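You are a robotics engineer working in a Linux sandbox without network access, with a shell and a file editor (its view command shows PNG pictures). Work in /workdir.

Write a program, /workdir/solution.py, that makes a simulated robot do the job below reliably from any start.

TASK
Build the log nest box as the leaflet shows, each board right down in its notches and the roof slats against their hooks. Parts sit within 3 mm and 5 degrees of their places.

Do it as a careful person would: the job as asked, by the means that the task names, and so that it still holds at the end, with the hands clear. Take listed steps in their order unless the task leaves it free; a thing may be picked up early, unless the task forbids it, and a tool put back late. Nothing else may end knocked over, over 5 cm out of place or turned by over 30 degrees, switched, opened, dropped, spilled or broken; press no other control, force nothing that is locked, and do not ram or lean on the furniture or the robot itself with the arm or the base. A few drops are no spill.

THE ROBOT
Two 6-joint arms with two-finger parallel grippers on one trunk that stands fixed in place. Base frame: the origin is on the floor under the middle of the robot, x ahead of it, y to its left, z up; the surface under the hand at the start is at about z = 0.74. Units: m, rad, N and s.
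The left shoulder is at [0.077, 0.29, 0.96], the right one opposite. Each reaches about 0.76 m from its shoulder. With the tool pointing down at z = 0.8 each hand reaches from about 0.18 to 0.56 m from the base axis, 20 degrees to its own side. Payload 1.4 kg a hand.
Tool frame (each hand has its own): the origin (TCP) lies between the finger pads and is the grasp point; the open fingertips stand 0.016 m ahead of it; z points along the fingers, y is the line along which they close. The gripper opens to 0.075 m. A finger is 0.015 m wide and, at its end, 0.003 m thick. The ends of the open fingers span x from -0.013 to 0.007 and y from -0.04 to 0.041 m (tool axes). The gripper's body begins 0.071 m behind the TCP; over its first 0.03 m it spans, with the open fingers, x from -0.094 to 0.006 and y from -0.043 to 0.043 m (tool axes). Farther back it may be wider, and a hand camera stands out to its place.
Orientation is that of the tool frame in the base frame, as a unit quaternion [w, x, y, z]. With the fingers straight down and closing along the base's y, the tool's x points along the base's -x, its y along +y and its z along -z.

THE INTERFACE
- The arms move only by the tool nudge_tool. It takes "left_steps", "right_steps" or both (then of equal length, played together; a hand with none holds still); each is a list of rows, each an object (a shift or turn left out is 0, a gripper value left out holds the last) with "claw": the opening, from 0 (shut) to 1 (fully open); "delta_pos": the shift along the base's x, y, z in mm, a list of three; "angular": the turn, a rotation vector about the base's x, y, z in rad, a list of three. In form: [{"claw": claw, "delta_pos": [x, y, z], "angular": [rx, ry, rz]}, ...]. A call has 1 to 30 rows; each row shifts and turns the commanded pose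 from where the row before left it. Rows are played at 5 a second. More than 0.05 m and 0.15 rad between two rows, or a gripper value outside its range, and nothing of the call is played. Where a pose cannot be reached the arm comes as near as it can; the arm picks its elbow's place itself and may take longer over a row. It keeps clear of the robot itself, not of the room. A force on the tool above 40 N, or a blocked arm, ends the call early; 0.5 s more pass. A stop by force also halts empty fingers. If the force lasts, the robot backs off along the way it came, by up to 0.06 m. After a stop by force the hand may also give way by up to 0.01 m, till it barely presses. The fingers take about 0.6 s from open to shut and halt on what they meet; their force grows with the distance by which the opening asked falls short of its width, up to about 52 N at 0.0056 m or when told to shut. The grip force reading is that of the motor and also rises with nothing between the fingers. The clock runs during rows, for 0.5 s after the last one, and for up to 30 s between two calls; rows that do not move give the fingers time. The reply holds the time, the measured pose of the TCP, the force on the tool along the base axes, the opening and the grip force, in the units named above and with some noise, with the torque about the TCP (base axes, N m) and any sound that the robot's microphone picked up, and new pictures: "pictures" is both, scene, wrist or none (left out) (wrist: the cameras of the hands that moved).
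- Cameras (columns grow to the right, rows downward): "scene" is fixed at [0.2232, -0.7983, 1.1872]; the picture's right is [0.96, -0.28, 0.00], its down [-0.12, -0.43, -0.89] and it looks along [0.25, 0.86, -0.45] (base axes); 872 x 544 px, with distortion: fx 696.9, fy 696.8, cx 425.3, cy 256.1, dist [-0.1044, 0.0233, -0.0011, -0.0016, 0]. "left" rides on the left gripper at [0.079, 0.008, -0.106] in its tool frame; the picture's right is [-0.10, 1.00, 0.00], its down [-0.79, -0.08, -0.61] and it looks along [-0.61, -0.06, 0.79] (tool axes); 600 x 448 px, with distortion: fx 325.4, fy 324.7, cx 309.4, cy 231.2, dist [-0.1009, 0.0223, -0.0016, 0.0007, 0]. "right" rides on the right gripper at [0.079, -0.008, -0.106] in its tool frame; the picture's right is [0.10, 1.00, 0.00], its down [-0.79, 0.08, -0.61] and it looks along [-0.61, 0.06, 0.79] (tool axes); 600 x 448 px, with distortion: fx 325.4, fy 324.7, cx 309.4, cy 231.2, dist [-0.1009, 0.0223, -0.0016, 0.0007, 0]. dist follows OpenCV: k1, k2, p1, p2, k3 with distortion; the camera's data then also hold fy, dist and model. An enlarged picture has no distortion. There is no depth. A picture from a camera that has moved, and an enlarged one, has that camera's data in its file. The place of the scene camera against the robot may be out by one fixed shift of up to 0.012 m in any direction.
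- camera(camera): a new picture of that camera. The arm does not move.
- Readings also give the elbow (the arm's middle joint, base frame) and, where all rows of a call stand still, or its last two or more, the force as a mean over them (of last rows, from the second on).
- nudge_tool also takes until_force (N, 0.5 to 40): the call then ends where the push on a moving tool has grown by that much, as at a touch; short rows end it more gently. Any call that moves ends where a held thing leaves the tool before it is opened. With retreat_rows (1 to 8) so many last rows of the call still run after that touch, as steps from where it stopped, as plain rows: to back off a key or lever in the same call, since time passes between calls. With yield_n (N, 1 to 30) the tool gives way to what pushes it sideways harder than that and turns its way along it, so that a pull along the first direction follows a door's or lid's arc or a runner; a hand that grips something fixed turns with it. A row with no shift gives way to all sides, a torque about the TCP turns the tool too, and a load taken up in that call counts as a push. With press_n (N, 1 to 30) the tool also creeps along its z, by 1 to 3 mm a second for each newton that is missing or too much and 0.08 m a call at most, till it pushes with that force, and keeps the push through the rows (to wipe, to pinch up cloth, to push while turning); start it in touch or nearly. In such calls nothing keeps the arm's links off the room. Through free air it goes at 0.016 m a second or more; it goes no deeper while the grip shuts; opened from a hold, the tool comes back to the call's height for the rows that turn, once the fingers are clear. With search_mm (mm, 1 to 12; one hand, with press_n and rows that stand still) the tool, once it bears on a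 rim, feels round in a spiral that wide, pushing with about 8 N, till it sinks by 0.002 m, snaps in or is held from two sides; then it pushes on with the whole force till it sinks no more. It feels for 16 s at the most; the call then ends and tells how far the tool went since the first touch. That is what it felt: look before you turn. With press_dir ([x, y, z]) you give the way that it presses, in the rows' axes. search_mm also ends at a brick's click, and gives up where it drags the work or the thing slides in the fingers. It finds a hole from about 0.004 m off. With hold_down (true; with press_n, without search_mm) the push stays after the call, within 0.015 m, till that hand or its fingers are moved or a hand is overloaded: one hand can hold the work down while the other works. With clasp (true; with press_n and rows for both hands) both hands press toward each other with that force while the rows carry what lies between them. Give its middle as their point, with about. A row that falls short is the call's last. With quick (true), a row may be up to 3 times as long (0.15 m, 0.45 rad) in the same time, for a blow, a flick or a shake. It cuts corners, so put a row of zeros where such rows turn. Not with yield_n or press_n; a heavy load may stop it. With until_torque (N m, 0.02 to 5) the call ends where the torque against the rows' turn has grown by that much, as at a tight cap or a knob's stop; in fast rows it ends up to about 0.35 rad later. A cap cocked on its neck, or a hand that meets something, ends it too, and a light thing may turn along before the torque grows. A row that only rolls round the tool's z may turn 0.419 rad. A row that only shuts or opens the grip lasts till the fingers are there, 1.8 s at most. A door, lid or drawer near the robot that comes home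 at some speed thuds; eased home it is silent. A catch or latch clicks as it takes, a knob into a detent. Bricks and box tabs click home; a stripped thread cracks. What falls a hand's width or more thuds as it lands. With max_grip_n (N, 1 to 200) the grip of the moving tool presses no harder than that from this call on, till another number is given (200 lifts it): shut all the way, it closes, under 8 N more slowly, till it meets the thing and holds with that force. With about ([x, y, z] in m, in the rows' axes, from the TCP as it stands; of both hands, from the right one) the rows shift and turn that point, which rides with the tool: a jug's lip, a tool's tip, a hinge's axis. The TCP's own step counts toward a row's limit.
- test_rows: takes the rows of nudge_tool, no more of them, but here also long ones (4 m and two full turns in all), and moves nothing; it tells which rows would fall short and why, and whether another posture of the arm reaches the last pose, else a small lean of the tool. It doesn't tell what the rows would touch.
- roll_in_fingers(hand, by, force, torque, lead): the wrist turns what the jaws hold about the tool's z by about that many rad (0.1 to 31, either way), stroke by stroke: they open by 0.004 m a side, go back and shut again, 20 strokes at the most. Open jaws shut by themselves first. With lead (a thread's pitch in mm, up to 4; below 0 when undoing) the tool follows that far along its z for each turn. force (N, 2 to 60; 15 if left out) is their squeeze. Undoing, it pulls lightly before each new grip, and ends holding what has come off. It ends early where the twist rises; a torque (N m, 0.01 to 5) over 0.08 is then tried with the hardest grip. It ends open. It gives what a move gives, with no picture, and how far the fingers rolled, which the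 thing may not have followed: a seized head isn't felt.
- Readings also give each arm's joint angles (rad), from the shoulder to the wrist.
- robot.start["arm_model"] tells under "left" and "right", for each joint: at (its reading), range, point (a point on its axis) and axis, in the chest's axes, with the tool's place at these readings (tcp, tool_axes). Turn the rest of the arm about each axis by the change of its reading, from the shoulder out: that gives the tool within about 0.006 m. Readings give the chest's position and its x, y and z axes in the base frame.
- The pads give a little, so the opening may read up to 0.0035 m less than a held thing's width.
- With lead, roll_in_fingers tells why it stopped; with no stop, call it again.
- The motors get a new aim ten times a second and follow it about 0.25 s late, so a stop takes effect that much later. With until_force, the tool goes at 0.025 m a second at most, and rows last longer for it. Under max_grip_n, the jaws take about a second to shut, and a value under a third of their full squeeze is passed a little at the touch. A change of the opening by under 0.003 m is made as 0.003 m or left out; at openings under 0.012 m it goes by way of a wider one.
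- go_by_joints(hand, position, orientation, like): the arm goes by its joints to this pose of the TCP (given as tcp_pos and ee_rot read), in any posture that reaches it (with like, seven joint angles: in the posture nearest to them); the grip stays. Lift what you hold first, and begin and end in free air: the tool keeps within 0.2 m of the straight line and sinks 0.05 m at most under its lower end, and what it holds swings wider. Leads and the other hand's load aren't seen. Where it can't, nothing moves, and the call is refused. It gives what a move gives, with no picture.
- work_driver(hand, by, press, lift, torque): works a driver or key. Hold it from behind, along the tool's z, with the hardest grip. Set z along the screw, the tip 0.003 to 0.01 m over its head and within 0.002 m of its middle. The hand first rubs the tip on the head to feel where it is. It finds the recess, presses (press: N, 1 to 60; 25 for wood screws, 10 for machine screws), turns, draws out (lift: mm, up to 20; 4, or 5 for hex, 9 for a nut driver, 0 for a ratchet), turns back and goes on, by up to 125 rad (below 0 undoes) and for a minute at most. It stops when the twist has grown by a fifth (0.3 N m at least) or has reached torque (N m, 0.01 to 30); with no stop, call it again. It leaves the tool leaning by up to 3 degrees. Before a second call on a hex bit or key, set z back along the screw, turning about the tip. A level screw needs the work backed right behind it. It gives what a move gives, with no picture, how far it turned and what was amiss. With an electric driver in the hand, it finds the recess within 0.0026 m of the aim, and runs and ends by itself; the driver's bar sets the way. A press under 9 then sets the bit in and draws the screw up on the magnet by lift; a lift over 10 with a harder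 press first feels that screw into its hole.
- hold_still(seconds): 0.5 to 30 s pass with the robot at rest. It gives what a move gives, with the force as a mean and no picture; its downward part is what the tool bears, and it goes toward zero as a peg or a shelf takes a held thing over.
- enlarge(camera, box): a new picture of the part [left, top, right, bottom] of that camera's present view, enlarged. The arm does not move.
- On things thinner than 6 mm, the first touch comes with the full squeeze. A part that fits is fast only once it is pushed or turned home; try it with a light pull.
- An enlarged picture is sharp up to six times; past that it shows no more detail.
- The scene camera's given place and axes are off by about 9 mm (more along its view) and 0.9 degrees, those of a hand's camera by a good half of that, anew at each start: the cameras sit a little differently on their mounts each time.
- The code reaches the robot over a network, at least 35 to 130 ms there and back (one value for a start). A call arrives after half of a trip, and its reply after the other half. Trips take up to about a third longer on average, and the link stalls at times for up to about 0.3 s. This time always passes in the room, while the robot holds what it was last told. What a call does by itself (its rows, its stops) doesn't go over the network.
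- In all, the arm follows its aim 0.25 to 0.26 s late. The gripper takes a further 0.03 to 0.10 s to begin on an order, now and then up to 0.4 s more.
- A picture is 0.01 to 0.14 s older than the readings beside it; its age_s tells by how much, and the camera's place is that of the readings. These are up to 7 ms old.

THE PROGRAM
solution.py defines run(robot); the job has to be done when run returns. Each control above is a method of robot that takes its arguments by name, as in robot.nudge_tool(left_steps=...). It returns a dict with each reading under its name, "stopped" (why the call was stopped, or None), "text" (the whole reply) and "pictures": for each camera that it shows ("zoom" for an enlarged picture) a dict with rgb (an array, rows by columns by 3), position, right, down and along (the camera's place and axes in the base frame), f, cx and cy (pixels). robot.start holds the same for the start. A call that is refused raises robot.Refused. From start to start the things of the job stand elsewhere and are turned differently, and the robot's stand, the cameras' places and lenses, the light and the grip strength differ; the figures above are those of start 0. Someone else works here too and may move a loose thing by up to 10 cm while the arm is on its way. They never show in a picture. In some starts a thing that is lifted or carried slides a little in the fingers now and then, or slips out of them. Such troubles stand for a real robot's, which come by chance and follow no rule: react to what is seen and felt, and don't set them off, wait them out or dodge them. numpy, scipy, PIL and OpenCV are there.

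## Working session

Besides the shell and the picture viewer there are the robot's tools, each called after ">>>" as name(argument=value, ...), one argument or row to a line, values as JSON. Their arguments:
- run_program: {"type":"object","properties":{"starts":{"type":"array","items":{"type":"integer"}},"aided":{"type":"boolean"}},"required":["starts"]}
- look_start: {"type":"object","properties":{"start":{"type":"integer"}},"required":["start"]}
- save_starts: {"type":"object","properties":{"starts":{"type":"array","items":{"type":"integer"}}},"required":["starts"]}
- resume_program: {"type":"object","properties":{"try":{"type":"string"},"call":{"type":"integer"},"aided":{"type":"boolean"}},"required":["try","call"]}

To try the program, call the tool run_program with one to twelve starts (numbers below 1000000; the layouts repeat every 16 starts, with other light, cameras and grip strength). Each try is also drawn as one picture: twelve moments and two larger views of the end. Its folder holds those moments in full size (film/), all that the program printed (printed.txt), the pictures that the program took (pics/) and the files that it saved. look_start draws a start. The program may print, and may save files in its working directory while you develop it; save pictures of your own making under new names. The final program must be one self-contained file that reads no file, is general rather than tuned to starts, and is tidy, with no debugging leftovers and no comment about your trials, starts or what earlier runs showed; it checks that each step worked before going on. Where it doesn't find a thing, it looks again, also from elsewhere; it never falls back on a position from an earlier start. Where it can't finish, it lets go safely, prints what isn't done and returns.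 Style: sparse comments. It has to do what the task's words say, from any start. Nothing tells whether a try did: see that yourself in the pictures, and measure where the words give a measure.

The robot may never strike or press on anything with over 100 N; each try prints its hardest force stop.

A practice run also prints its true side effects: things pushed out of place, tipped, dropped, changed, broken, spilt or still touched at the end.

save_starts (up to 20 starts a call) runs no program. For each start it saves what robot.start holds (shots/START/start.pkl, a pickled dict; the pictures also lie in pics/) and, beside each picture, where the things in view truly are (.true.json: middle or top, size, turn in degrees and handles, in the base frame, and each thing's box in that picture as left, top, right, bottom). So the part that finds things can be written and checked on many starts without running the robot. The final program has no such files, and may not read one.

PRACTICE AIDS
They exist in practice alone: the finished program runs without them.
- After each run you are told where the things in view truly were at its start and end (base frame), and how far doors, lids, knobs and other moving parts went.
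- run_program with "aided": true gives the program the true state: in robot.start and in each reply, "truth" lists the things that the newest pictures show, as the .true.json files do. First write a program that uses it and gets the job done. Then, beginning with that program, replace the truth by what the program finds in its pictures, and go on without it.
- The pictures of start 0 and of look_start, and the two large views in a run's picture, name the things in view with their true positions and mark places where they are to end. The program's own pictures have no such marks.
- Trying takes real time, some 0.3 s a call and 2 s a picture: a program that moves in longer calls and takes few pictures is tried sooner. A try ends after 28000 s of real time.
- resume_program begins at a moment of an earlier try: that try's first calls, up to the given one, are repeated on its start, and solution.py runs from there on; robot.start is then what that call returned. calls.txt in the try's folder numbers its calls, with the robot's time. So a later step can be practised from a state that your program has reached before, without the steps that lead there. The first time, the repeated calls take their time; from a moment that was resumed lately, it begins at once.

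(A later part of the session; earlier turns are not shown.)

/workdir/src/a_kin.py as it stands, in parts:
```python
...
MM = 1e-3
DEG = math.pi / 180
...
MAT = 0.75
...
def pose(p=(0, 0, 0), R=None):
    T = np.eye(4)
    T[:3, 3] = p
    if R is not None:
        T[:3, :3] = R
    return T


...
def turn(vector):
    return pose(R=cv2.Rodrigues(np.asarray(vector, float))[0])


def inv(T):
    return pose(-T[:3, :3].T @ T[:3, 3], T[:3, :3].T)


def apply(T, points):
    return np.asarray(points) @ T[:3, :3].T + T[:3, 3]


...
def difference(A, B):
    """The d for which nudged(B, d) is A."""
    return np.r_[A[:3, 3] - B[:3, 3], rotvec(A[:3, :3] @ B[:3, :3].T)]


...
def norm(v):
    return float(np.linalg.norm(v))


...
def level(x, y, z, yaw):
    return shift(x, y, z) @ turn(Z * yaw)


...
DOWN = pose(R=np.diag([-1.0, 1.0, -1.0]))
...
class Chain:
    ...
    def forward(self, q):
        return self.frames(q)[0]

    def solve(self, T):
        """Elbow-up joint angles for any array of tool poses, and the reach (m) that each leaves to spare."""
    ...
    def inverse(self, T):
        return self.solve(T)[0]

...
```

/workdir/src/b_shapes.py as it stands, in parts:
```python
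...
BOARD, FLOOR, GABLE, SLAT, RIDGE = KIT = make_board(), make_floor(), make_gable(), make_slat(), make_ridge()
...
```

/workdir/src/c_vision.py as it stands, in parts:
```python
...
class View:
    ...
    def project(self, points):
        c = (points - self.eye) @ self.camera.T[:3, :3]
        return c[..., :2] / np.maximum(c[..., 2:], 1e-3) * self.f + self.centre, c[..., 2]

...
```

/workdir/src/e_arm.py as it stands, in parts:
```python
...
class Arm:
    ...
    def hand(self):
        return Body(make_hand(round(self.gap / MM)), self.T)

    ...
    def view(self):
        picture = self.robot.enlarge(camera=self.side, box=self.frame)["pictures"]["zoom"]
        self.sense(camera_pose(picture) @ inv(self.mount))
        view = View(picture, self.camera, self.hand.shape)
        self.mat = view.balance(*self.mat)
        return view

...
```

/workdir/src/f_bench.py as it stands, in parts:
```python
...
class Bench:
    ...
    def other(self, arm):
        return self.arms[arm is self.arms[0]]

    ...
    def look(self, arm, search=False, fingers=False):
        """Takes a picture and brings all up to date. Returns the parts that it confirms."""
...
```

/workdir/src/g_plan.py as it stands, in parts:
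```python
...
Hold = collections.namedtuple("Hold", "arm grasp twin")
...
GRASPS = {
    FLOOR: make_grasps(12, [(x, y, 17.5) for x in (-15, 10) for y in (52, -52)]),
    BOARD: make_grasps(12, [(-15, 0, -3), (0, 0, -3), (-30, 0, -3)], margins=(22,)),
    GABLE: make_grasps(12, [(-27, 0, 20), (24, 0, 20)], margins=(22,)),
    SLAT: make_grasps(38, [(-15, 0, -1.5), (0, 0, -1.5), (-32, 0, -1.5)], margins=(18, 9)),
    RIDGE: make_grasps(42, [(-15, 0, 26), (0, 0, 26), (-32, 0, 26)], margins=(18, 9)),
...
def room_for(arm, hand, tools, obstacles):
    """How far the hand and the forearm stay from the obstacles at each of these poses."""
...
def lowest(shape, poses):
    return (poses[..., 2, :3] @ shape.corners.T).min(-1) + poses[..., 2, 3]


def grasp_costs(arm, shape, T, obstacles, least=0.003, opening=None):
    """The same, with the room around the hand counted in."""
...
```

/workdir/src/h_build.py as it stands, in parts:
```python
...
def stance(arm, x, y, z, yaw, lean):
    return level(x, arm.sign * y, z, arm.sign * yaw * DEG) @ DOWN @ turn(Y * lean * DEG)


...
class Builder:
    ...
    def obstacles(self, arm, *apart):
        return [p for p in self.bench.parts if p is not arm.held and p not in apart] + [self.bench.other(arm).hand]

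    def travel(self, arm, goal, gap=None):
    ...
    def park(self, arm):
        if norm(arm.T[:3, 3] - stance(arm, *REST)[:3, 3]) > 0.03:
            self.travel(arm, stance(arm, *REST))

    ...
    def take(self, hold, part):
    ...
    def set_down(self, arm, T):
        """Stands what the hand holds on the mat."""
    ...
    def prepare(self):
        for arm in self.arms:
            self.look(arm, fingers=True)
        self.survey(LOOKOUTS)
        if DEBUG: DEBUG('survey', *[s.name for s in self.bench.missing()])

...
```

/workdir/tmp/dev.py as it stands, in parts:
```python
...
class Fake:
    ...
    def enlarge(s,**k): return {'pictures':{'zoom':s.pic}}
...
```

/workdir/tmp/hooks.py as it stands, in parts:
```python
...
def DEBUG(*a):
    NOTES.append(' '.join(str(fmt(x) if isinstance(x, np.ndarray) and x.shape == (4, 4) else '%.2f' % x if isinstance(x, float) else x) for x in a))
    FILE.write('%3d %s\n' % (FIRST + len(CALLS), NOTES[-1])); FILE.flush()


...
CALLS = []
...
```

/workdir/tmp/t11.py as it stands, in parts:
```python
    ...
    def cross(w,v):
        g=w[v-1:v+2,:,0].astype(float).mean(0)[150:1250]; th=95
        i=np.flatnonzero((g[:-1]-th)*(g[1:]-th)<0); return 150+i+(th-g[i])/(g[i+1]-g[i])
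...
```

```bash
cd /workdir && cat src/g_plan.py src/h_build.py; cat build.py tmp/hooks.py tmp/dev.py tmp/rp.py tmp/n.py
```

```text
# ---------------------------------------------------------------- the house, and ways to take hold of its parts

Slot = collections.namedtuple("Slot", "shape local stage spare", defaults=[0.0])
Grasp = collections.namedtuple("Grasp", "tool width opening cost")
Hold = collections.namedtuple("Hold", "arm grasp twin")


def make_slots():
    """Where the parts belong on the floor, in the leaflet's order."""
    slots = []
    for k in range(5):
        board = shift(y=52 * MM, z=(34.8 + 20 * k) * MM)
        slots += [Slot(BOARD, turn(Z * (90 * (k + 1) + side) * DEG) @ board, k) for side in (0, 180)]
    slots += [Slot(GABLE, shift(y=side * MM, z=115 * MM), 5) for side in (52, -52)]
    for stage, up, spare in ((6, 19, 1.5), (7, 57, 7)):
        slat = shift(72 * MM, 0, 132 * MM) @ turn(Y * 35 * DEG) @ shift(-up * MM) @ turn(Z * 90 * DEG)
        slots += [Slot(SLAT, turn(Z * side * DEG) @ slat, stage, spare * MM) for side in (0, 180)]
    return slots + [Slot(RIDGE, shift(z=162.8 * MM) @ turn(Z * 90 * DEG), 8)]


def make_grasps(width, places, roll=0, margins=(20,), cost=0.0):
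    """Grasps with the fingertips at (x, y, z) mm of a part rolled about its length, at various leans of the hand."""
    leans = {0: 0.1, -10: 0.0, -20: 0.1, -30: 0.4, -38: 0.9, 10: 0.5, 20: 1.0, 30: 1.6}
    tip = shift(-1.5 * MM, 0, -16 * MM)
    return [Grasp(turn(X * roll * DEG) @ pose(np.array(place) * MM) @ DOWN @ turn(Y * lean * DEG) @ tip,
                  width * MM, min(width + margin, 75) * MM, cost + extra + 0.2 * k + (margins[0] - margin) * 0.08)
            for k, place in enumerate(places) for lean, extra in leans.items() for margin in margins]


SLOTS = make_slots()
GRASPS = {
    FLOOR: make_grasps(12, [(x, y, 17.5) for x in (-15, 10) for y in (52, -52)]),
    BOARD: make_grasps(12, [(-15, 0, -3), (0, 0, -3), (-30, 0, -3)], margins=(22,)),
    GABLE: make_grasps(12, [(-27, 0, 20), (24, 0, 20)], margins=(22,)),
    SLAT: make_grasps(38, [(-15, 0, -1.5), (0, 0, -1.5), (-32, 0, -1.5)], margins=(18, 9)),
    RIDGE: make_grasps(42, [(-15, 0, 26), (0, 0, 26), (-32, 0, 26)], margins=(18, 9)),
}
TRUNK = Body(Shape("trunk", BOARD.shades.T, [extrude(rect(-200, 160, -480, 480), 2, 600, 868)]), np.eye(4))
HANDOVER, HOPELESS = 6.0, 40.0


def tool_poses(shape, T):
    """The tool's pose for every twin pose of a part and every grasp."""
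    return T[..., None, None, :, :] @ shape.twins[:, None] @ np.array([g.tool for g in GRASPS[shape]])


def raised(T, height):
    """Tool poses backed off as nearly upward as the fingers can slide along what lies between them."""
    away = Z - T[..., :3, 1] * T[..., 2:3, 1]
    T = T.copy()
    T[..., :3, 3] += height * away / (np.linalg.norm(away, axis=-1, keepdims=True) + 1e-9)
    return T


def reach_costs(arm, shape, T):
    """What each grasp on a part at T costs this arm, for all that its reach says."""
    tools = tool_poses(shape, T)
    slack = np.minimum(arm.slack(tools), arm.slack(raised(tools, 0.045)) + 0.002)
    cost = np.array([g.cost for g in GRASPS[shape]]) + 40 * np.maximum(0.025 - slack, 0)
    return np.where((slack > 0.003) & (tools[..., 2, 2] < -0.5), cost, np.inf)


def room_for(arm, hand, tools, obstacles):
    """How far the hand and the forearm stay from the obstacles at each of these poses."""
    room, forearm = clearance(hand, tools, obstacles + [TRUNK]), arm.chain.forearm(tools)
    for body in obstacles:
        points = apply(inv(body.T), forearm.reshape(-1, 3))
        room = np.minimum(room, body.shape.distance(points).reshape(forearm.shape[:2]).min(0) - 0.04)
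    return room


def lowest(shape, poses):
    return (poses[..., 2, :3] @ shape.corners.T).min(-1) + poses[..., 2, 3]


def grasp_costs(arm, shape, T, obstacles, least=0.003, opening=None):
    """The same, with the room around the hand counted in."""
    costs, tools = reach_costs(arm, shape, T), tool_poses(shape, T)
    openings = np.array([opening or g.opening for g in GRASPS[shape]])
    for gap in set(openings):
        hand, which = make_hand(round(gap / MM)), np.isfinite(costs) & (openings == gap)
        if which.any():
            way = np.concatenate([raised(tools[which], h) for h in (0, 0.02, 0.045)])
            room = room_for(arm, hand, way, obstacles).reshape(3, -1).min(0)
            floats = lowest(hand, tools[which]) > min(lowest(shape, T), MAT) - 0.001
            costs[which] += np.where((room > least) & floats, 120 * np.maximum(0.012 - room, 0), np.inf)
    return costs


def transfer_costs(picks, places):
    """The cost of bringing each part to each slot, from each arm's costs by grasp at both ends."""
    direct = [(a[:, None] + b[..., None, :, :]).min(-1) for a, b in zip(picks, places)]
    passed = [a.min(-1)[:, None] + b.min(-1)[..., None, :] + HANDOVER for a, b in zip(picks, places[::-1])]
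    return np.minimum(np.min(direct + passed, 0), HOPELESS)


def site_costs(arms, sites, parts):
    """How awkward the building would be with the floor at each of these sites."""
    total = np.zeros(len(sites))
    for shape in (BOARD, GABLE, SLAT, RIDGE):
        some = [p for p in parts if p.shape is shape]
        if not some:
            continue
        slots = sites[:, None] @ np.array([s.local for s in SLOTS if s.shape is shape])
        picks = [reach_costs(arm, shape, np.array([p.T for p in some])).min(-2) for arm in arms]
        places = [np.concatenate([reach_costs(arm, shape, c).min(-2) for c in np.array_split(slots, 1 + len(slots) // 40)])
                  for arm in arms]
        total += [c[linear_sum_assignment(c)].sum() for c in transfer_costs(picks, places)]
        for part in some:
            points = apply(part.T, np.outer((-0.05, 0, 0.05), X))[None] - sites[:, None, :3, 3]
            room = np.linalg.norm(np.maximum(np.abs(points @ sites[:, :3, :2]) - FLOOR.high[:2], 0), axis=2).min(1)
            total += 8 * (np.maximum((0.045 if shape is BOARD else 0.075) - room, 0) / 0.025) ** 2
    return total


def find_route(arm, goal, hand, obstacles):
    """Stations on a short way to the goal that keeps the hand and what it holds clear of everything."""
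    def room(poses):
        space, low = room_for(arm, hand, poses, obstacles), lowest(hand, poses)
        if arm.held:
            carried = poses @ arm.held.local
            space = np.minimum(space, clearance(arm.held.shape, carried, obstacles))
            low = np.minimum(low, lowest(arm.held.shape, carried))
        return space, low

    def clear(i, j):
        poses = np.array([arm.chain.forward(q) for q in np.linspace(joints[i], joints[j], 2 + int(lengths[i, j] * 2.5))])
        gone = np.linalg.norm((poses[:, None] - ends)[..., :2, :] @ [0.06, 0, 0, 1], axis=2)
        space, low = room(poses)
        return (np.all(space > np.minimum(0.022, (end_space - 0.002 + 0.3 * gone).min(1)))
                and np.all(low > np.minimum(MAT + 0.07, (end_low - 0.004 + 0.5 * gone).min(1))))

    ends, random = np.array([arm.T, goal]), np.random.default_rng(0)
    end_space, end_low = room(ends)
    nodes = [shift(z=h) @ T for T in ends for h in (0.03, 0.06, 0.1)]
    for share, lift, pull, tilt in random.uniform([-0.6, 0.02, -0.03, -0.1], [1.6, 0.2, 0.12, 0.6], (160, 4)):
        T = arm.chain.forward(np.clip([1 - share, share], 0, 1) @ arm.chain.inverse(ends))
        out = (T[:3, 3] - arm.chain.point[0]) * [1, 1, 0]
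        nodes.append(nudged(T, np.r_[lift * Z - pull * out / norm(out), tilt * np.cross(out, Z) / norm(out)]))
    nodes = np.array(nodes)
    nodes = nodes[arm.slack(nodes, 0.002) > 0.004]
    nodes = np.concatenate([ends, nodes[room(nodes)[0] > min(0.02, end_space.min())][:70]])
    joints = arm.chain.inverse(nodes)
    lengths = 1 + np.linalg.norm((joints[:, None] - joints) * [10, 9, 8, 6, 6, 5], axis=2)
    checked = set()
    for _ in range(300):
        before = shortest_path(lengths, indices=1, return_predecessors=True)[1]
        if before[0] < 0:
            break
        path = [0]
        while path[-1] != 1:
            path.append(before[path[-1]])
        blocked = next((leg for leg in zip(path, path[1:]) if leg not in checked and (checked.add(leg) or not clear(*leg))), None)
        if blocked is None:
            return nodes[path[1:]]
        lengths[blocked] = lengths[blocked[::-1]] = np.inf
    raise Slipped(f"no clear way for the {arm.side} hand")


# ---------------------------------------------------------------- the job

HOVER, ENTRY = 0.045, 0.027
LOOKOUTS = [(0.30, 0.12, 0.97, -25, 0), (0.42, 0.16, 0.97, -40, -10), (0.44, 0.36, 0.97, 20, -10), (0.26, 0.36, 0.97, 0, 0)]
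REST = (0.22, 0.5, 0.97, 45, 0)
NEARBY = np.array(list(itertools.product(np.arange(-3, 4) * 0.7 * MM, repeat=2)))


def stance(arm, x, y, z, yaw, lean):
    return level(x, arm.sign * y, z, arm.sign * yaw * DEG) @ DOWN @ turn(Y * lean * DEG)


def misfit(part, slot):
    """How a part on the floor is off its slot, in the slot's axes, and the twin pose that it is nearest to."""
    errors = [difference(inv(slot.local) @ part.local @ twin, np.eye(4)) for twin in part.shape.twins]
    k = np.argmin([norm(e[3:]) for e in errors])
    return errors[k], part.shape.twins[k]


def sits(part, slot):
    error = misfit(part, slot)[0]
    return part.shape is slot.shape and norm(error[:3]) < 0.0028 and norm(error[3:]) < 4 * DEG


class Builder:
    def __init__(self, robot):
        self.bench = Bench(robot)
        self.arms, self.belief, self.look = self.bench.arms, self.bench.belief, self.bench.look

    @property
    def floor(self):
        return max((p for p in self.bench.parts if p.shape is FLOOR), key=lambda p: p.trust, default=None)

    def sitting(self, slot):
        return next((p for p in self.bench.family(self.floor)[1:] if sits(p, slot)), None) if self.floor else None

    def open_slots(self):
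        return [slot for slot in SLOTS if not self.sitting(slot)]

    def loose(self):
        placed = [self.sitting(slot) for slot in SLOTS]
        return [p for p in self.bench.parts if p.shape is not FLOOR and p not in placed and p.trust > 15]

    def obstacles(self, arm, *apart):
        return [p for p in self.bench.parts if p is not arm.held and p not in apart] + [self.bench.other(arm).hand]

    def travel(self, arm, goal, gap=None):
        hand = make_hand(round(max(arm.gap, gap or 0) / MM))
        stopped = arm.move(*find_route(arm, goal, hand, self.obstacles(arm)), gap=gap)
        if arm.held:
            self.belief.blur(arm.held, scatter((2, 0.1, 2), (0.3, 3, 0.2)))
            self.check_hold(arm)
        if stopped:
            raise Slipped(f"the {arm.side} arm was stopped: {stopped}")

    def park(self, arm):
        if norm(arm.T[:3, 3] - stance(arm, *REST)[:3, 3]) > 0.03:
            self.travel(arm, stance(arm, *REST))

    def survey(self, lookouts):
        for arm in self.arms:
            self.park(self.bench.other(arm))
            for lookout in lookouts:
                self.travel(arm, stance(arm, *lookout))
                self.look(arm, search=True, fingers=True)
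        self.bench.prune()

    def check_hold(self, arm):
        if arm.gap < arm.width - 0.005:
            part, arm.held = arm.held, None
            self.bench.forget(part)
            raise Slipped(f"a {part.shape.name} slipped out of the {arm.side} hand")

    def take(self, hold, part):
        arm, grasp, twin = hold
        self.park(self.bench.other(arm))
        planned = part.T @ twin @ grasp.tool
        self.travel(arm, raised(planned, HOVER), grasp.opening)
        seen = self.look(arm)
        tool = part.T @ twin @ grasp.tool
        if DEBUG: DEBUG('take', arm.side, part.shape.name, part.T, 'tool', tool, 'moved', difference(tool, planned)[:3] / MM)
        if part not in seen or norm(difference(tool, planned)[:3]) > 0.012:
            raise Slipped(f"the {part.shape.name} is not where it was")
        arm.glide(raised(tool, 0.03), raised(tool, -0.001))
        if arm.miss(tool) > 0.002 or part.shape is SLAT:
            arm.allow_for_lag(0.8, 1)
            arm.glide(tool)
        if arm.miss(tool) > 0.005:
            arm.glide(raised(tool, HOVER))
            raise Slipped(f"the fingers did not get round the {part.shape.name}")
        error = difference(inv(arm.T) @ part.T @ twin, inv(grasp.tool))
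        arm.grip(0)
        if DEBUG: DEBUG('  gap', arm.gap / MM, error[:3] / MM, error[3:] / DEG)
        if not -0.004 < arm.gap - grasp.width < 0.003:
            arm.grip(grasp.opening)
            arm.glide(raised(tool, HOVER))
            raise Slipped(f"the fingers missed the {part.shape.name}")
        local = nudged(inv(grasp.tool), error * [1, 0, 1, 0.3, 1, 0])
        self.bench.attach(part, arm, local, scatter((1.5, 0.3, 1.5), (1, 1.5, 0.4)))
        arm.held, arm.width = part, arm.gap
        arm.glide(raised(tool, HOVER))
        self.check_hold(arm)

    def release(self, arm, parent, margin, covariance):
        part, arm.held = arm.held, None
        self.bench.attach(part, parent, inv(parent.T) @ part.T if parent else part.T, covariance)
        arm.grip(arm.width + margin)
        arm.glide(raised(arm.T, HOVER))
        return part

    def set_down(self, arm, T):
        """Stands what the hand holds on the mat."""
        tool = T @ inv(arm.held.local)
        self.travel(arm, raised(tool, HOVER))
        arm.glide(raised(tool, 0.015))
        arm.glide(raised(tool, -0.002), step=0.006)
        self.check_hold(arm)
        part = self.release(arm, None, 0.02, ON_MAT / 25)
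        part.local = T
        self.belief.refresh()
        self.look(arm)
        if DEBUG: DEBUG('set down', part.T, T)

    def site_floor(self):
        """Moves the floor to where both arms can build on it, unless it lies well enough."""
        floor, parts = self.floor, self.loose()
        grid = itertools.product(np.arange(0.27, 0.5, 0.015), np.arange(-0.12, 0.13, 0.015), np.arange(0, 180, 10) * DEG)
        sites = np.array([level(x, y, MAT, yaw) for x, y, yaw in grid])
        footprint = np.c_[np.mgrid[-0.085:0.085:18j, -0.085:0.085:18j].reshape(2, -1).T, np.zeros(18 * 18)]
        sites = sites[self.bench.bare(footprint @ sites[:, :3, :3].transpose(0, 2, 1) + sites[:, None, :3, 3], floor).mean(1) > 0.988]
        sites = np.concatenate([[floor.T], sites[::1 + len(sites) // 400]])
        picks = [grasp_costs(arm, FLOOR, floor.T, self.obstacles(arm, floor)[:-1]) for arm in self.arms]
        places = [reach_costs(arm, FLOOR, sites) for arm in self.arms]
        ways = np.array([a[:, None] + b[:, None] for a, b in zip(picks, places)]).swapaxes(0, 1)
        costs = site_costs(self.arms, sites, parts) + np.r_[0, 3 + 0.5 * ways[1:].min((1, 2, 3, 4))]
        best = costs.argmin()
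        if DEBUG: DEBUG('sites', len(sites), floor.T, costs[0], sites[best], costs[best])
        if best:
            a, pick, place, g = np.unravel_index(ways[best].argmin(), ways[best].shape)
            self.take(Hold(self.arms[a], GRASPS[FLOOR][g], FLOOR.twins[pick]), floor)
            self.set_down(self.arms[a], sites[best] @ FLOOR.twins[place])
< truncated lines 303-326 >
...rn [(self.sitting(s), s) for s in SLOTS if s.stage == min(slot.stage - 1, 5) and self.sitting(s)]

    def seat(self, slot):
        """The slot's pose, following the play in the notches of the parts under it."""
        moved = np.zeros((2, 3))
        for part, below in self.supports(slot):
            end = int((inv(slot.local) @ below.local)[0, 3] > 0)
            joint = np.array([0.104 * end - 0.052, 0, -0.015 * (slot.shape is BOARD)])
            moved[end] = apply(inv(slot.local) @ part.local @ misfit(part, below)[1] @ inv(below.local) @ slot.local, joint) - joint
        return self.floor.T @ slot.local @ level(*moved.mean(0)[:2], 0, (moved[1, 1] - moved[0, 1]) / 0.104)

    def look_after_touch(self, arm, slot):
        self.belief.blur(self.floor, scatter((1, 1, 0), (0, 0, 0.5)))
        for part, _ in self.supports(slot):
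            self.belief.blur(part, spun(part.local) @ scatter((0.3, 0.4, 0.2), (0.8, 0.1, 0.2)) @ spun(part.local).T)
        if arm.held:
            self.check_hold(arm)
            self.belief.blur(arm.held, scatter((1, 0.1, 1), (0.3, 1.5, 0.2)))
        return self.look(arm)

    def place(self, arm, slot):
        part, floor = arm.held, self.floor
        tools = floor.T @ slot.local @ part.shape.twins @ inv(part.local)
        twin = part.shape.twins[np.argmax(np.minimum(arm.slack(tools), arm.slack(raised(tools, HOVER))) - (tools[:, 2, 2] > -0.4))]

        def seat():
            return self.seat(slot) @ shift(y=slot.spare) @ twin @ shift(0.4 * MM)

        def tool(height, aside=(0, 0)):
            return raised(seat() @ shift(*aside) @ inv(part.local), height)

        self.travel(arm, tool(HOVER))
        self.look(arm)
        arm.glide(tool(ENTRY))
        seen = self.look(arm)
        if DEBUG: DEBUG('  entry', part in seen, floor in seen, 'off', difference(inv(seat()) @ part.T, np.eye(4))[:3] / MM, 'play', (inv(floor.T @ slot.local) @ self.seat(slot))[:2, 3] / MM)
        arm.allow_for_lag(0.6)
        arm.glide(tool(ENTRY - 0.005), tool(-0.007), step=0.008)
        misses = []
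        while True:
            self.look_after_touch(arm, slot)
            off = difference(inv(seat()) @ part.T, np.eye(4))
            if DEBUG: DEBUG('  down', off[:3] / MM, off[3:] / DEG, arm.force, 'play', (inv(floor.T @ slot.local) @ self.seat(slot))[:2, 3] / MM)
            if off[2] + 0.05 * abs(off[4]) < 0.003:
                break
            misses.append(off[:2])
            if len(misses) > 10:
                arm.glide(tool(HOVER))
                raise Slipped(f"the {part.shape.name} would not go down")
            aside = min(NEARBY, key=lambda a: (norm(a) / 0.0015) ** 2 + sum(2.5 * 0.5 ** (norm(a - m) / MM) ** 2 for m in misses))
            arm.allow_for_lag(0.9)
            above = tool(off[2] + 0.05 * abs(off[4]) + 0.009, aside)
            arm.glide(above, above, above, tool(-0.007, aside), step=0.008)
        self.release(arm, floor, 0.009 if part.shape is SLAT else 0.016, scatter(1.2, 1.2))
        self.look_after_touch(arm, slot)
        if DEBUG: DEBUG('  placed', misfit(part, slot)[0][:3] / MM, misfit(part, slot)[0][3:] / DEG, part.doubts, floor.T)
        if sits(part, slot):
            for lower, _ in self.supports(slot):
                lower.buried = True

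    def step(self):
        if not self.bench.sited:
            self.site_floor()
            self.bench.sited = True
        slot, part, picks, places = self.choose(self.open_slots())
        direct = np.array([a + b.min(0) for a, b in zip(picks, places)])
        a, twin, g = np.unravel_index(direct.argmin(), direct.shape)
        if not np.isfinite(direct.min()):
            raise RuntimeError("handover needed")
        self.take(Hold(self.arms[a], GRASPS[part.shape][g], part.shape.twins[twin]), part)
        self.place(self.arms[a], slot)

    def prepare(self):
        for arm in self.arms:
            self.look(arm, fingers=True)
        self.survey(LOOKOUTS)
        if DEBUG: DEBUG('survey', *[s.name for s in self.bench.missing()])

    def build(self):
        troubles = 0
        while self.open_slots() and troubles < 3:
            try:
                self.step()
            except Slipped as trouble:
                print(trouble)
                if DEBUG: DEBUG('TROUBLE', trouble)
                troubles += 1
                if any(arm.held for arm in self.arms):
                    return


def run(robot):
    builder = Builder(robot)
    builder.prepare()
    builder.build()
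"""build.py [final | dev | EXPERIMENT.py] [RUN CALL to resume from]: joins src/*.py into solution.py"""
import glob,re,sys
mode=sys.argv[1] if len(sys.argv)>1 else 'dev'
s=''.join(open(f).read() for f in sorted(glob.glob('/workdir/src/[a-z]_*.py')))
if mode=='final':
    s=re.sub(r'(?m)^ *if DEBUG: .*\n','',s); assert 'DEBUG' not in s
else:
    if mode!='dev': s+='\n\n'+open(mode).read()
    if len(sys.argv)>2: s+='\nSTATE=(%s,%r)\n'%(sys.argv[3],open(f'/workdir/runs/{sys.argv[2]}/state_{sys.argv[3]}.txt').read())
    s+=open('/workdir/tmp/hooks.py').read()
compile(s,'solution.py','exec'); open('/workdir/solution.py','w').write(s); print(len(s.splitlines()),'lines')


import pickle, time, traceback
np.set_printoptions(precision=2, suppress=True, linewidth=170)
NOTES, VERBOSE = [], False


def fmt(T):
    return '(%.1f %.1f %.1f | %.1f tilt %.1f)' % (*(T[:3, 3] * 1000), heading(T) / DEG, math.acos(min(1, abs(T[2, 2]))) / DEG)


def DEBUG(*a):
    NOTES.append(' '.join(str(fmt(x) if isinstance(x, np.ndarray) and x.shape == (4, 4) else '%.2f' % x if isinstance(x, float) else x) for x in a))
    FILE.write('%3d %s\n' % (FIRST + len(CALLS), NOTES[-1])); FILE.flush()


def bare(r):
    return {**r, 'pictures': {k: {a: b for a, b in p.items() if a != 'rgb'} for k, p in r.get('pictures', {}).items()}}


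CALLS = []


class Recorder:
    def __init__(self, robot):
        self.robot, self.start, self.Refused = robot, robot.start, robot.Refused

    def __getattr__(self, name):
        def call(**k):
            t = time.time()
            try:
                r = getattr(self.robot, name)(**k)
            except self.Refused as e:
                CALLS.append((name, k, str(e), time.time() - t)); DEBUG('REFUSED', str(e)[:200])
                raise
            CALLS.append((name, k, bare(r), time.time() - t))
            if name == 'nudge_tool' and 'out of reach' in r['text']: DEBUG('REACH', r['text'].split('out of reach')[1][35:130].split('\n')[0])
            if r.get('stopped'): DEBUG('STOPPED', r['stopped'], r['text'][:200].replace('\n', ' '))
            return r
        return call


import io, base64, zlib
FIRST = 0


def named():
    return {k: v for k, v in globals().items() if isinstance(v, (Shape, type))}


class Packer(pickle.Pickler):
    def persistent_id(self, obj):
        if isinstance(obj, Recorder): return 'robot'
        if isinstance(obj, (Shape, type)): return next((k for k, v in named().items() if v is obj), None)


def unpack(text, robot):
    u = pickle.Unpickler(io.BytesIO(zlib.decompress(base64.b64decode(text))))
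    u.persistent_load = lambda k: robot if k == 'robot' else globals()[k]
    return u.load()


def snapshot(bench):
    f = io.BytesIO(); Packer(f).dump(bench)
    open('state_%d.txt' % (FIRST + len(CALLS)), 'wb').write(base64.b64encode(zlib.compress(f.getvalue())))


plain_step = Builder.step
Builder.step = lambda self: (snapshot(self.bench), plain_step(self))[1]
inner_run = run
if 'STATE' in globals():
    FIRST = STATE[0]

    def inner_run(robot):
        global Bench
        bench, real = unpack(STATE[1], robot), Bench
        Bench = lambda robot: bench
        builder = Builder(robot)
        Bench = real
        resumed(builder) if 'resumed' in globals() else builder.build()


def run(robot):
    global FILE
    FILE = open('notes.txt', 'w')
    t = time.time()
    try:
        inner_run(Recorder(robot))
    except Exception:
        print(traceback.format_exc()[-900:]); DEBUG(traceback.format_exc())
    finally:
        print('calls %d, real %.0f s, in calls %.0f s' % (len(CALLS), time.time() - t, sum(c[3] for c in CALLS)))
        pickle.dump((robot.start, CALLS), open('log.pkl', 'wb'))
import glob,pickle,json,time,sys
DEBUG=None;VERBOSE=False
for f in sorted(glob.glob('/workdir/src/[a-y]_*.py')): exec(compile(open(f).read(),f,'exec'))
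np.set_printoptions(precision=2,suppress=True,linewidth=170)
def draw(view,bodies,sc=2,wire=False,gamma=.7):
    im=cv2.resize((255*(view.rgb[...,::-1]/255.)**gamma).astype(np.uint8),None,fx=sc,fy=sc,interpolation=cv2.INTER_CUBIC)
    if not bodies: return im
    e=Edges(view,list(bodies))
    if len(e.owner):
        px=view.project(e.points())[0]
        e.match(3); m,b=e.residuals(1.0)
        for p,bb in zip(px,b):
            cv2.circle(im,tuple(np.round(((p+.5)*sc-.5)*16).astype(int)),int(1.1*16),(0,255,0) if bb>.3 else (255,0,255),-1,cv2.LINE_AA,4)
    for b in bodies if wire else []:
        px,d=view.project(apply(b.T,b.shape.edges))
        for (a,c),dd in zip(px,d):
            if dd.min()>.01: cv2.line(im,tuple(np.round(((a+.5)*sc-.5)*16).astype(int)),tuple(np.round(((c+.5)*sc-.5)*16).astype(int)),(255,255,0),1,cv2.LINE_AA,4)
    return im
def mont(ims,nc,out='/workdir/tmp/a.png',maxw=1800):
    h=max(i.shape[0] for i in ims); w=max(i.shape[1] for i in ims); nr=(len(ims)+nc-1)//nc
    M=np.zeros((nr*h,nc*w,3),np.uint8)
    for k,i in enumerate(ims): M[k//nc*h:k//nc*h+i.shape[0],k%nc*w:k%nc*w+i.shape[1]]=i
    if M.shape[1]>maxw: M=cv2.resize(M,None,fx=maxw/M.shape[1],fy=maxw/M.shape[1],interpolation=cv2.INTER_AREA)
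    cv2.imwrite(out,M)
def tcp(r,h):
    e=r[h+'_ee_rot']; return pose(r[h+'_tcp_pos'],Rotation.from_quat([*e[1:],e[0]]).as_matrix())
def fmt(T): return '(%.1f %.1f %.1f | %.1f tilt %.1f)'%(*(T[:3,3]*1000),heading(T)/DEG,math.acos(min(1,abs(T[2,2])))/DEG)
def show(*a): print(*[fmt(x) if isinstance(x,np.ndarray) and x.shape==(4,4) else '%.2f'%x if isinstance(x,float) else x for x in a])
def load(run):
    d=f'/workdir/runs/{run}'; start,calls=pickle.load(open(d+'/log.pkl','rb'))
    return d,start,calls
def picture(d,calls,i):
    p=dict(calls[i][2]['pictures']['zoom']); p['rgb']=cv2.imread(sorted(glob.glob(d+'/pics/*_zoom.png'),key=lambda f:int(f.split('/')[-1].split('_')[0]))[sum(c[0]=='enlarge' for c in calls[:i])])[...,::-1].copy(); return p
class Fake:
    Refused=ValueError
    def __init__(s,start): s.start=start
    def enlarge(s,**k): return {'pictures':{'zoom':s.pic}}
class Replay:
    """plays back a run's replies, whatever is asked"""
    Refused=ValueError
    def __init__(s,run): s.d,s.start,s.calls=load(run); s.i=0
    def __getattr__(s,name):
        def call(**k):
            if s.i>=len(s.calls): raise EOFError
            c=s.calls[s.i]; assert c[0]==name,(s.i,c[0],name)
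            r=dict(c[2])
            if name=='enlarge': r['pictures']={'zoom':picture(s.d,s.calls,s.i)}
            s.i+=1; return r
        return call
"""rp(run, upto, hook): replays a run with its own solution.py, giving the namespace and the views"""
import glob,os
exec(open('/workdir/tmp/dev.py').read())
def rp(run,want,code=None,verbose=False):
    src=code or open(f'/workdir/runs/{run}/solution.py').read(); G={}
    exec(compile(src.split('\nimport pickle, time, traceback')[0],'sol','exec'),G)
    r=Replay(run); out={}
    G['DEBUG']=(lambda *a:show(r.i,*a)) if verbose else (lambda *a:None); G['VERBOSE']=verbose==2; G['CALLS']=[(0,0,{'text':''})]
    look,view=G['Bench'].look,G['Arm'].view
    def v(s): G['LAST']=view(s); return G['LAST']
    def l(s,arm,*a,**k):
        x=look(s,arm,*a,**k); G['BENCH']=s
        if r.i-1 in want: out[r.i-1]=want[r.i-1](G,s,G['LAST'])
        if r.i>max(want): raise EOFError
        return x
    G['Bench'].look,G['Arm'].view=l,v
    try: G['run'](r)
    except EOFError: pass
    return out
def crop(box=None,sc=3,wire=False):
    def f(G,B,v):
        globals()['Edges']=G['Edges']; im=draw(v,B.parts,sc,wire)
        return im if box is None else im[int(box[1]*sc):int(box[3]*sc),int(box[0]*sc):int(box[2]*sc)]
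    return f
if __name__=='__main__' and sys.argv[0].endswith('rp.py'):
    box=eval(sys.argv[2]);sc=float(sys.argv[3]);o=rp(sys.argv[1],{int(a):crop(box,sc) for a in sys.argv[5:]});mont(list(o.values()),int(sys.argv[4]))
"""n.py RUN [FIRST [LAST]] : compact notes"""
import re,sys
lo=int(sys.argv[2]) if len(sys.argv)>2 else 0; hi=int(sys.argv[3]) if len(sys.argv)>3 else 1e9
for l in open(f'/workdir/runs/{sys.argv[1]}/notes.txt'):
    m=re.match(r' *(\d+) ',l)
    if m and not lo<=int(m[1])<=hi or 'found' in l and m and int(m[1])<21: continue
    l=re.sub(r'(-?\d+\.\d)\d+',r'\1',re.sub(' +',' ',l.strip())); l=re.sub(r'(\d)\.0?(?=[ \]\)])',r'\1',l).replace('[ ','[').replace(' ]',']').replace('wall ','').replace(' tilt ',' t').replace('roof ','')
    print(l[:170])
```

```bash
cd /workdir && sed -n 135,172p src/h_build.py; python tmp/n.py 018_start23 180; python tmp/n.py 018_start0 175
```

```text
        places = [reach_costs(arm, FLOOR, sites) for arm in self.arms]
        ways = np.array([a[:, None] + b[:, None] for a, b in zip(picks, places)]).swapaxes(0, 1)
        costs = site_costs(self.arms, sites, parts) + np.r_[0, 3 + 0.5 * ways[1:].min((1, 2, 3, 4))]
        best = costs.argmin()
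        if DEBUG: DEBUG('sites', len(sites), floor.T, costs[0], sites[best], costs[best])
        if best:
            a, pick, place, g = np.unravel_index(ways[best].argmin(), ways[best].shape)
            self.take(Hold(self.arms[a], GRASPS[FLOOR][g], FLOOR.twins[pick]), floor)
            self.set_down(self.arms[a], sites[best] @ FLOOR.twins[place])

    def choose(self, slots):
        """The next slot to fill, the part for it, and each arm's costs of picking and placing it."""
        slots = [s for s in slots if s.shape is slots[0].shape]
        shape, stage, floor = slots[0].shape, slots[0].stage, self.floor
        parts = [p for p in self.loose() if p.shape is shape]
        if not parts:
            raise Slipped(f"no {shape.name} was found")
        picks = [np.array([grasp_costs(arm, shape, p.T, self.obstacles(arm, p)[:-1]) for p in parts]) for arm in self.arms]
        places = [np.array([grasp_costs(arm, shape, floor.T @ s.local, self.bench.family(floor)) if s.stage == stage
                            else reach_costs(arm, shape, floor.T @ s.local) for s in slots]) for arm in self.arms]
        near = np.array([max(0.4 - norm(p.T[:2, 3] - floor.T[:2, 3]), 0) for p in parts])
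        costs = transfer_costs([c.min(1) for c in picks], [c.min(1) for c in places])
        pairs = zip(*linear_sum_assignment(costs + np.outer(near, [2 * s.stage - 20 for s in slots])))
        pairs = [(i, j) for i, j in pairs if slots[j].stage == stage and costs[i, j] < HOPELESS]
        if not pairs:
            raise Slipped(f"no {shape.name} can be brought to its place")
        i, j = max(pairs, key=lambda pair: near[pair[0]])
        if DEBUG: DEBUG('choose', shape.name, stage, costs[i, j])
        return slots[j], parts[i], [c[i] for c in picks], [c[j] for c in places]

    def supports(self, slot):
        """The two parts that a slot's part rests on, each with the slot that it sits in."""
        return [(self.sitting(s), s) for s in SLOTS if s.stage == min(slot.stage - 1, 5) and self.sitting(s)]

    def seat(self, slot):
        """The slot's pose, following the play in the notches of the parts under it."""
        moved = np.zeros((2, 3))
        for part, below in self.supports(slot):
181 placed [0.3 1 0.3] [0.3 0.2 0.4] 0 (412.9 -2.6 750 | -89.1 t0.2)
181 choose gable 5 0.4
183 take right gable (280.8 -371.1 750 | -2.1 t0.1) tool (255.2 -370.2 785.9 | 177.9 t0.1) moved [-0 -0.3 -0]
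186 gap 10.9 [-0 0.1 0] [0.1 0.1 -0]
191 entry True True off [-1.2 0.5 27.2] play [1.6 0.4]
193 down [0.1 0.2 0.5] [0 -0.3 0] [0.9 0 4.6] play [1.5 0.5]
196 placed [0.8 0.3 0.6] [0 0.5 0.5] 0 (412.7 -2.5 750 | -89.3 t0.2)
196 choose slat 6 0.0
198 take right slat (456.2 -206.5 754 | -2.1 t0.1) tool (440 -205.9 768.5 | 177.9 t10) moved [-0 0 0]
201 gap 37 [0 -0.8 0.3] [0 0 -0]
206 entry True True off [-0.4 0.7 29.9] play [1 -0.4]
208 down [0.6 1.8 -1.1] [0.2 -0.2 0] [-1.8 -2.8 1.4] play [1 -0.2]
211 placed [2 0.2 -1.4] [0.3 -0.4 0.2] 0 (412.7 -2.8 750 | -89.3 t0.1)
211 choose slat 6 2.4
215 take left slat (286.1 -200.4 754 | -2.1 t0.1) tool (281.9 -200.2 768 | -2.1 t10) moved [-0 -0 -0]
216 REACH row 2 (row 2: the arm would meet the robot's body; short by 0 m and 0 rad)
217 REACH row 1 (row 1: the arm would meet the robot's body; short by 0 m and 0 rad)
218 TROUBLE the fingers did not get round the slat
218 choose slat 6 2.4
220 take left slat (286.1 -200.4 754 | -2.1 t0.1) tool (281.9 -200.2 768 | -2.1 t10) moved [0 0 -0]
221 REACH row 1 (row 1: the arm would meet the robot's body; short by 0 m and 0 rad)
222 REACH row 1 (row 1: the arm would meet the robot's body; short by 0 m and 0 rad)
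223 TROUBLE the fingers did not get round the slat
223 choose slat 6 2.4
225 take left slat (286.2 -200.4 754 | -2.1 t0.1) tool (281.9 -200.2 768 | -2.1 t10) moved [0 -0 -0]
226 REACH row 1 (row 1: the arm would meet the robot's body; short by 0 m and 0 rad)
227 REACH row 1 (row 1: the arm would meet the robot's body; short by 0 m and 0 rad)
228 TROUBLE the fingers did not get round the slat
179 entry True True off [-1.5 0.8 27] play [1.1 -1]
181 down [1.8 -0.5 8.7] [0.2 -0 -0] [4.5 -1.2 9.5] play [0.9 -1]
183 down [-0.1 -0.2 -0.6] [0.1 -0.1 -0] [2.1 -1 6.5] play [1 -1.1]
186 placed [1.4 -1.3 -0.5] [-0.1 -0.3 -0] 0 (405 45.9 750 | -110 t0)
186 choose gable 5 0.2
189 take right gable (440.3 -325.2 750 | -179.8 t0.2) tool (409.4 -325.2 785.7 | -179.7 t19.9) moved [-0 0 0]
191 gap 11 [1.7 -0.2 1.4] [-0 0.3 0.1]
196 entry True True off [-3.3 -0 21.7] play [1.5 0.9]
198 down [0.2 -0.6 -0.4] [-0.1 0.1 -0] [3.3 2.1 5] play [1.5 1]
201 placed [1.1 1.5 -0.3] [0 -0.3 -0.2] 0 (405.4 46 750 | -109.9 t0)
201 choose gable 5 6.3
201 Traceback (most recent call last):
File "solution.py", line 1604, in run
inner_run(Recorder(robot))
~~~~~~~~~^^^^^^^^^^^^^^^^^
File "solution.py", line 1516, in run
builder.build()
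~~~~~~~~~~~~~^^
File "solution.py", line 1504, in build
self.step()
~~~~~~~~~^^
File "solution.py", line 1585, in <lambda>
Builder.step = lambda self: (snapshot(self.bench), plain_step(self))[1]
~~~~~~~~~~^^^^^^
File "solution.py", line 1490, in step
raise RuntimeError("handover needed")
RuntimeError: handover needed
```

View /workdir/start0/pics/000_scene.png

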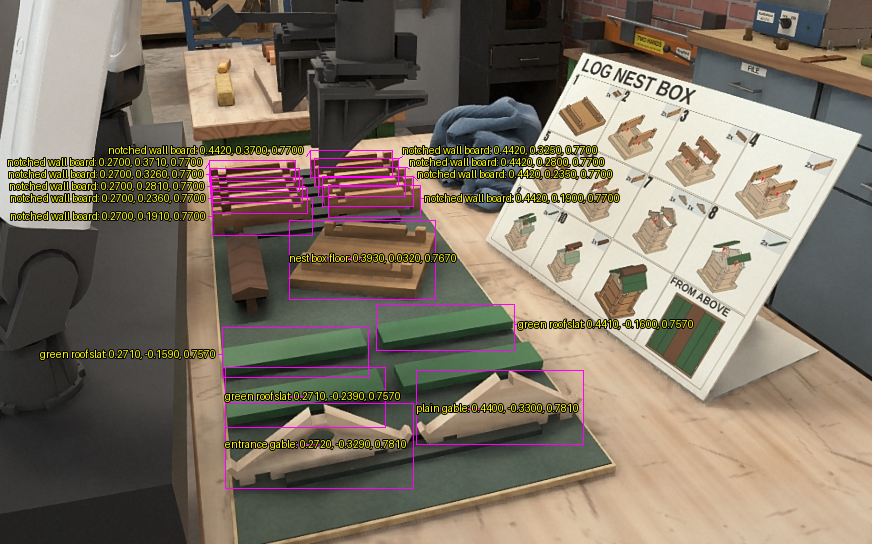

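```bash
cd /workdir && cat > tmp/exp11.py <<'EOF'
def vantage(arm, point, direction, dist, obstacles):
    along = -np.array(direction, float) / norm(direction)
    side = np.cross(along, Z + 1e-3 * X); side /= norm(side)
    C = pose(point - along * dist, np.array([side, np.cross(along, side), along]).T)
    tools = np.array([C @ turn(Z * r) @ turn(X * a) @ inv(arm.camera.local) for r in np.arange(0, 360, 15) * DEG for a in (0.0, 0.25, 0.4)])
    slack = arm.slack(tools); room = room_for(arm, arm.hand.shape, tools, obstacles)
    ok = (slack > 0.01) & (room > 0.02) & (lowest(arm.hand.shape, tools) > MAT + 0.075)
    if not ok.any(): return None
    d = np.linalg.norm(arm.chain.inverse(tools) - arm.q, axis=1)
    return tools[np.where(ok, d, 99).argmin()]


def run(robot):
    b = Builder(robot); b.prepare()
    L, R = b.arms
    for shape, arm, eye in ((RIDGE, R, L), (SLAT, R, L)):
        parts = [p for p in b.bench.parts if p.shape is shape]
        costs = np.array([grasp_costs(arm, shape, p.T, b.obstacles(arm, p)[:-1]) for p in parts])
        i, t, g = np.unravel_index(costs.argmin(), costs.shape)
        part = parts[i]; home = part.T
        b.take(Hold(arm, GRASPS[shape][g], shape.twins[t]), part)
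        b.look(arm)
        for yaw, roll, dirs in ((180, 0, [(0, 1, 0.0), (0, 1, 0.3)]), (180, 50, [(0, 1, 0.1)]), (270, 0, [(0, 1, 0.05), (0.3, 1, 0.1)])):
            tool = level(0.38, -0.08, 0.97, yaw * DEG) @ turn(X * -roll * DEG) @ turn(Z * math.pi) @ DOWN
            if arm.slack(tool[None])[0] < 0.003: DEBUG('no', yaw, roll); continue
            b.park(eye)
            b.travel(arm, tool)
            for d in dirs:
                T = vantage(eye, part.T[:3, 3], d, 0.22, b.obstacles(eye))
                if T is None: DEBUG('no vantage', d); continue
                try: b.travel(eye, T)
                except Slipped as e: DEBUG(e); continue
                v = eye.view()
                px = v.project(apply(part.T, shape.corners))[0]
                c = (px.min(0) + px.max(0)) / 2; w = max(np.ptp(px, axis=0) * [1, 4 / 3]) / 2 + 25
                box = np.clip([c[0] - w, c[1] - .75 * w, c[0] + w, c[1] + .75 * w], 0, [600, 448, 600, 448]).astype(int).tolist()
                robot.enlarge(camera=eye.side, box=box)
                DEBUG('shot', shape.name, yaw, roll, d, box)
                pickle.dump((part.T, eye.camera.T, eye.read), open('shot_%d.pkl' % len(CALLS), 'wb'))
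        b.park(eye)
        tool = home @ inv(part.local)
        b.set_down(arm, home)
    random = np.random.default_rng(1); out = []
    for arm in b.arms:
        b.park(b.bench.other(arm)); b.travel(arm, stance(arm, 0.36, 0.12, 0.9, -20, 0))
        n = 0
        while n < 130:
            y, z, yaw, lean = random.uniform([-0.3, 0.77, -180, -35], [0.45, 0.84, 180, 30])
            line = np.array([stance(arm, x, y, z, yaw, lean) for x in np.arange(0.36, 0.17, -0.009)])
            q, reach = arm.chain.solve(line)
            good = (reach > 0.004) & ((q > arm.chain.low + .02) & (q < arm.chain.high - .02)).all(1)
            line = line[good]
            if len(line) < 12: continue
            poses = [arm.command] + [arm.chain.forward(k) for k in np.linspace(arm.chain.inverse(arm.command), arm.chain.inverse(line[0]), 9)[1:-1]] + list(line)
            rows = [difference(B, A) for A, B in zip(poses, poses[1:])]
            try:
                r = robot.test_rows(**{arm.side + '_steps': [{'delta_pos': (d[:3] / MM).tolist(), 'angular': d[3:].tolist()} for d in rows]})
            except robot.Refused: continue
            finally: n += 1
            out.append((arm.side, np.array(poses[1:]), r['text']))
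    pickle.dump(out, open('tests.pkl', 'wb'))
EOF
python build.py tmp/exp11.py
```

```text
1672 lines
```

>>> run_program(
  starts=[0],
)

```text
start 0: the program ran to its end; ended at 164 s after 334 calls; force stops 0; side effects: none; picture: runs/019_start0/film.png
truly, at the start (base frame, m): nest box floor middle [0.393, 0.032, 0.767], turned -26.0 degrees; notched wall board middle [0.27, 0.191, 0.77], turned 0.0 degrees; notched wall board middle [0.442, 0.19, 0.77], turned 0.0 degrees; notched wall board middle [0.27, 0.236, 0.77], turned 0.0 degrees; notched wall board middle [0.442, 0.235, 0.77], turned 0.0 degrees; notched wall board middle [0.27, 0.281, 0.77], turned 0.0 degrees; notched wall board middle [0.442, 0.28, 0.77], turned 0.0 degrees; notched wall board middle [0.27, 0.326, 0.77], turned 0.0 degrees; notched wall board middle [0.442, 0.325, 0.77], turned 0.0 degrees; notched wall board middle [0.27, 0.371, 0.77], turned 0.0 degrees; notched wall board middle [0.442, 0.37, 0.77], turned 0.0 degrees; entrance gable middle [0.272, -0.329, 0.781], turned 0.0 degrees; plain gable middle [0.44, -0.33, 0.781], turned 0.0 degrees; green roof slat middle [0.271, -0.159, 0.757], turned -90.0 degrees; green roof slat middle [0.441, -0.16, 0.757], turned -90.0 degrees; green roof slat middle [0.271, -0.239, 0.757], turned -90.0 degrees
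truly, at the end (base frame, m): nest box floor middle [0.393, 0.032, 0.767], turned -26.0 degrees; notched wall board middle [0.27, 0.191, 0.77], turned 0.0 degrees; notched wall board middle [0.442, 0.19, 0.77], turned 0.0 degrees; notched wall board middle [0.27, 0.236, 0.77], turned 0.0 degrees; notched wall board middle [0.442, 0.235, 0.77], turned 0.0 degrees; notched wall board middle [0.27, 0.281, 0.77], turned 0.0 degrees; notched wall board middle [0.442, 0.28, 0.77], turned 0.0 degrees; notched wall board middle [0.27, 0.326, 0.77], turned 0.0 degrees; notched wall board middle [0.442, 0.325, 0.77], turned 0.0 degrees; notched wall board middle [0.27, 0.371, 0.77], turned 0.0 degrees; notched wall board middle [0.442, 0.37, 0.77], turned 0.0 degrees; entrance gable middle [0.272, -0.329, 0.781], turned 0.0 degrees; plain gable middle [0.44, -0.33, 0.781], turned 0.0 degrees; green roof slat middle [0.271, -0.159, 0.757], turned -90.0 degrees; green roof slat middle [0.441, -0.16, 0.757], turned -90.0 degrees; green roof slat middle [0.271, -0.239, 0.757], turned -90.0 degrees
calls 334, real 342 s, in calls 315 s
```

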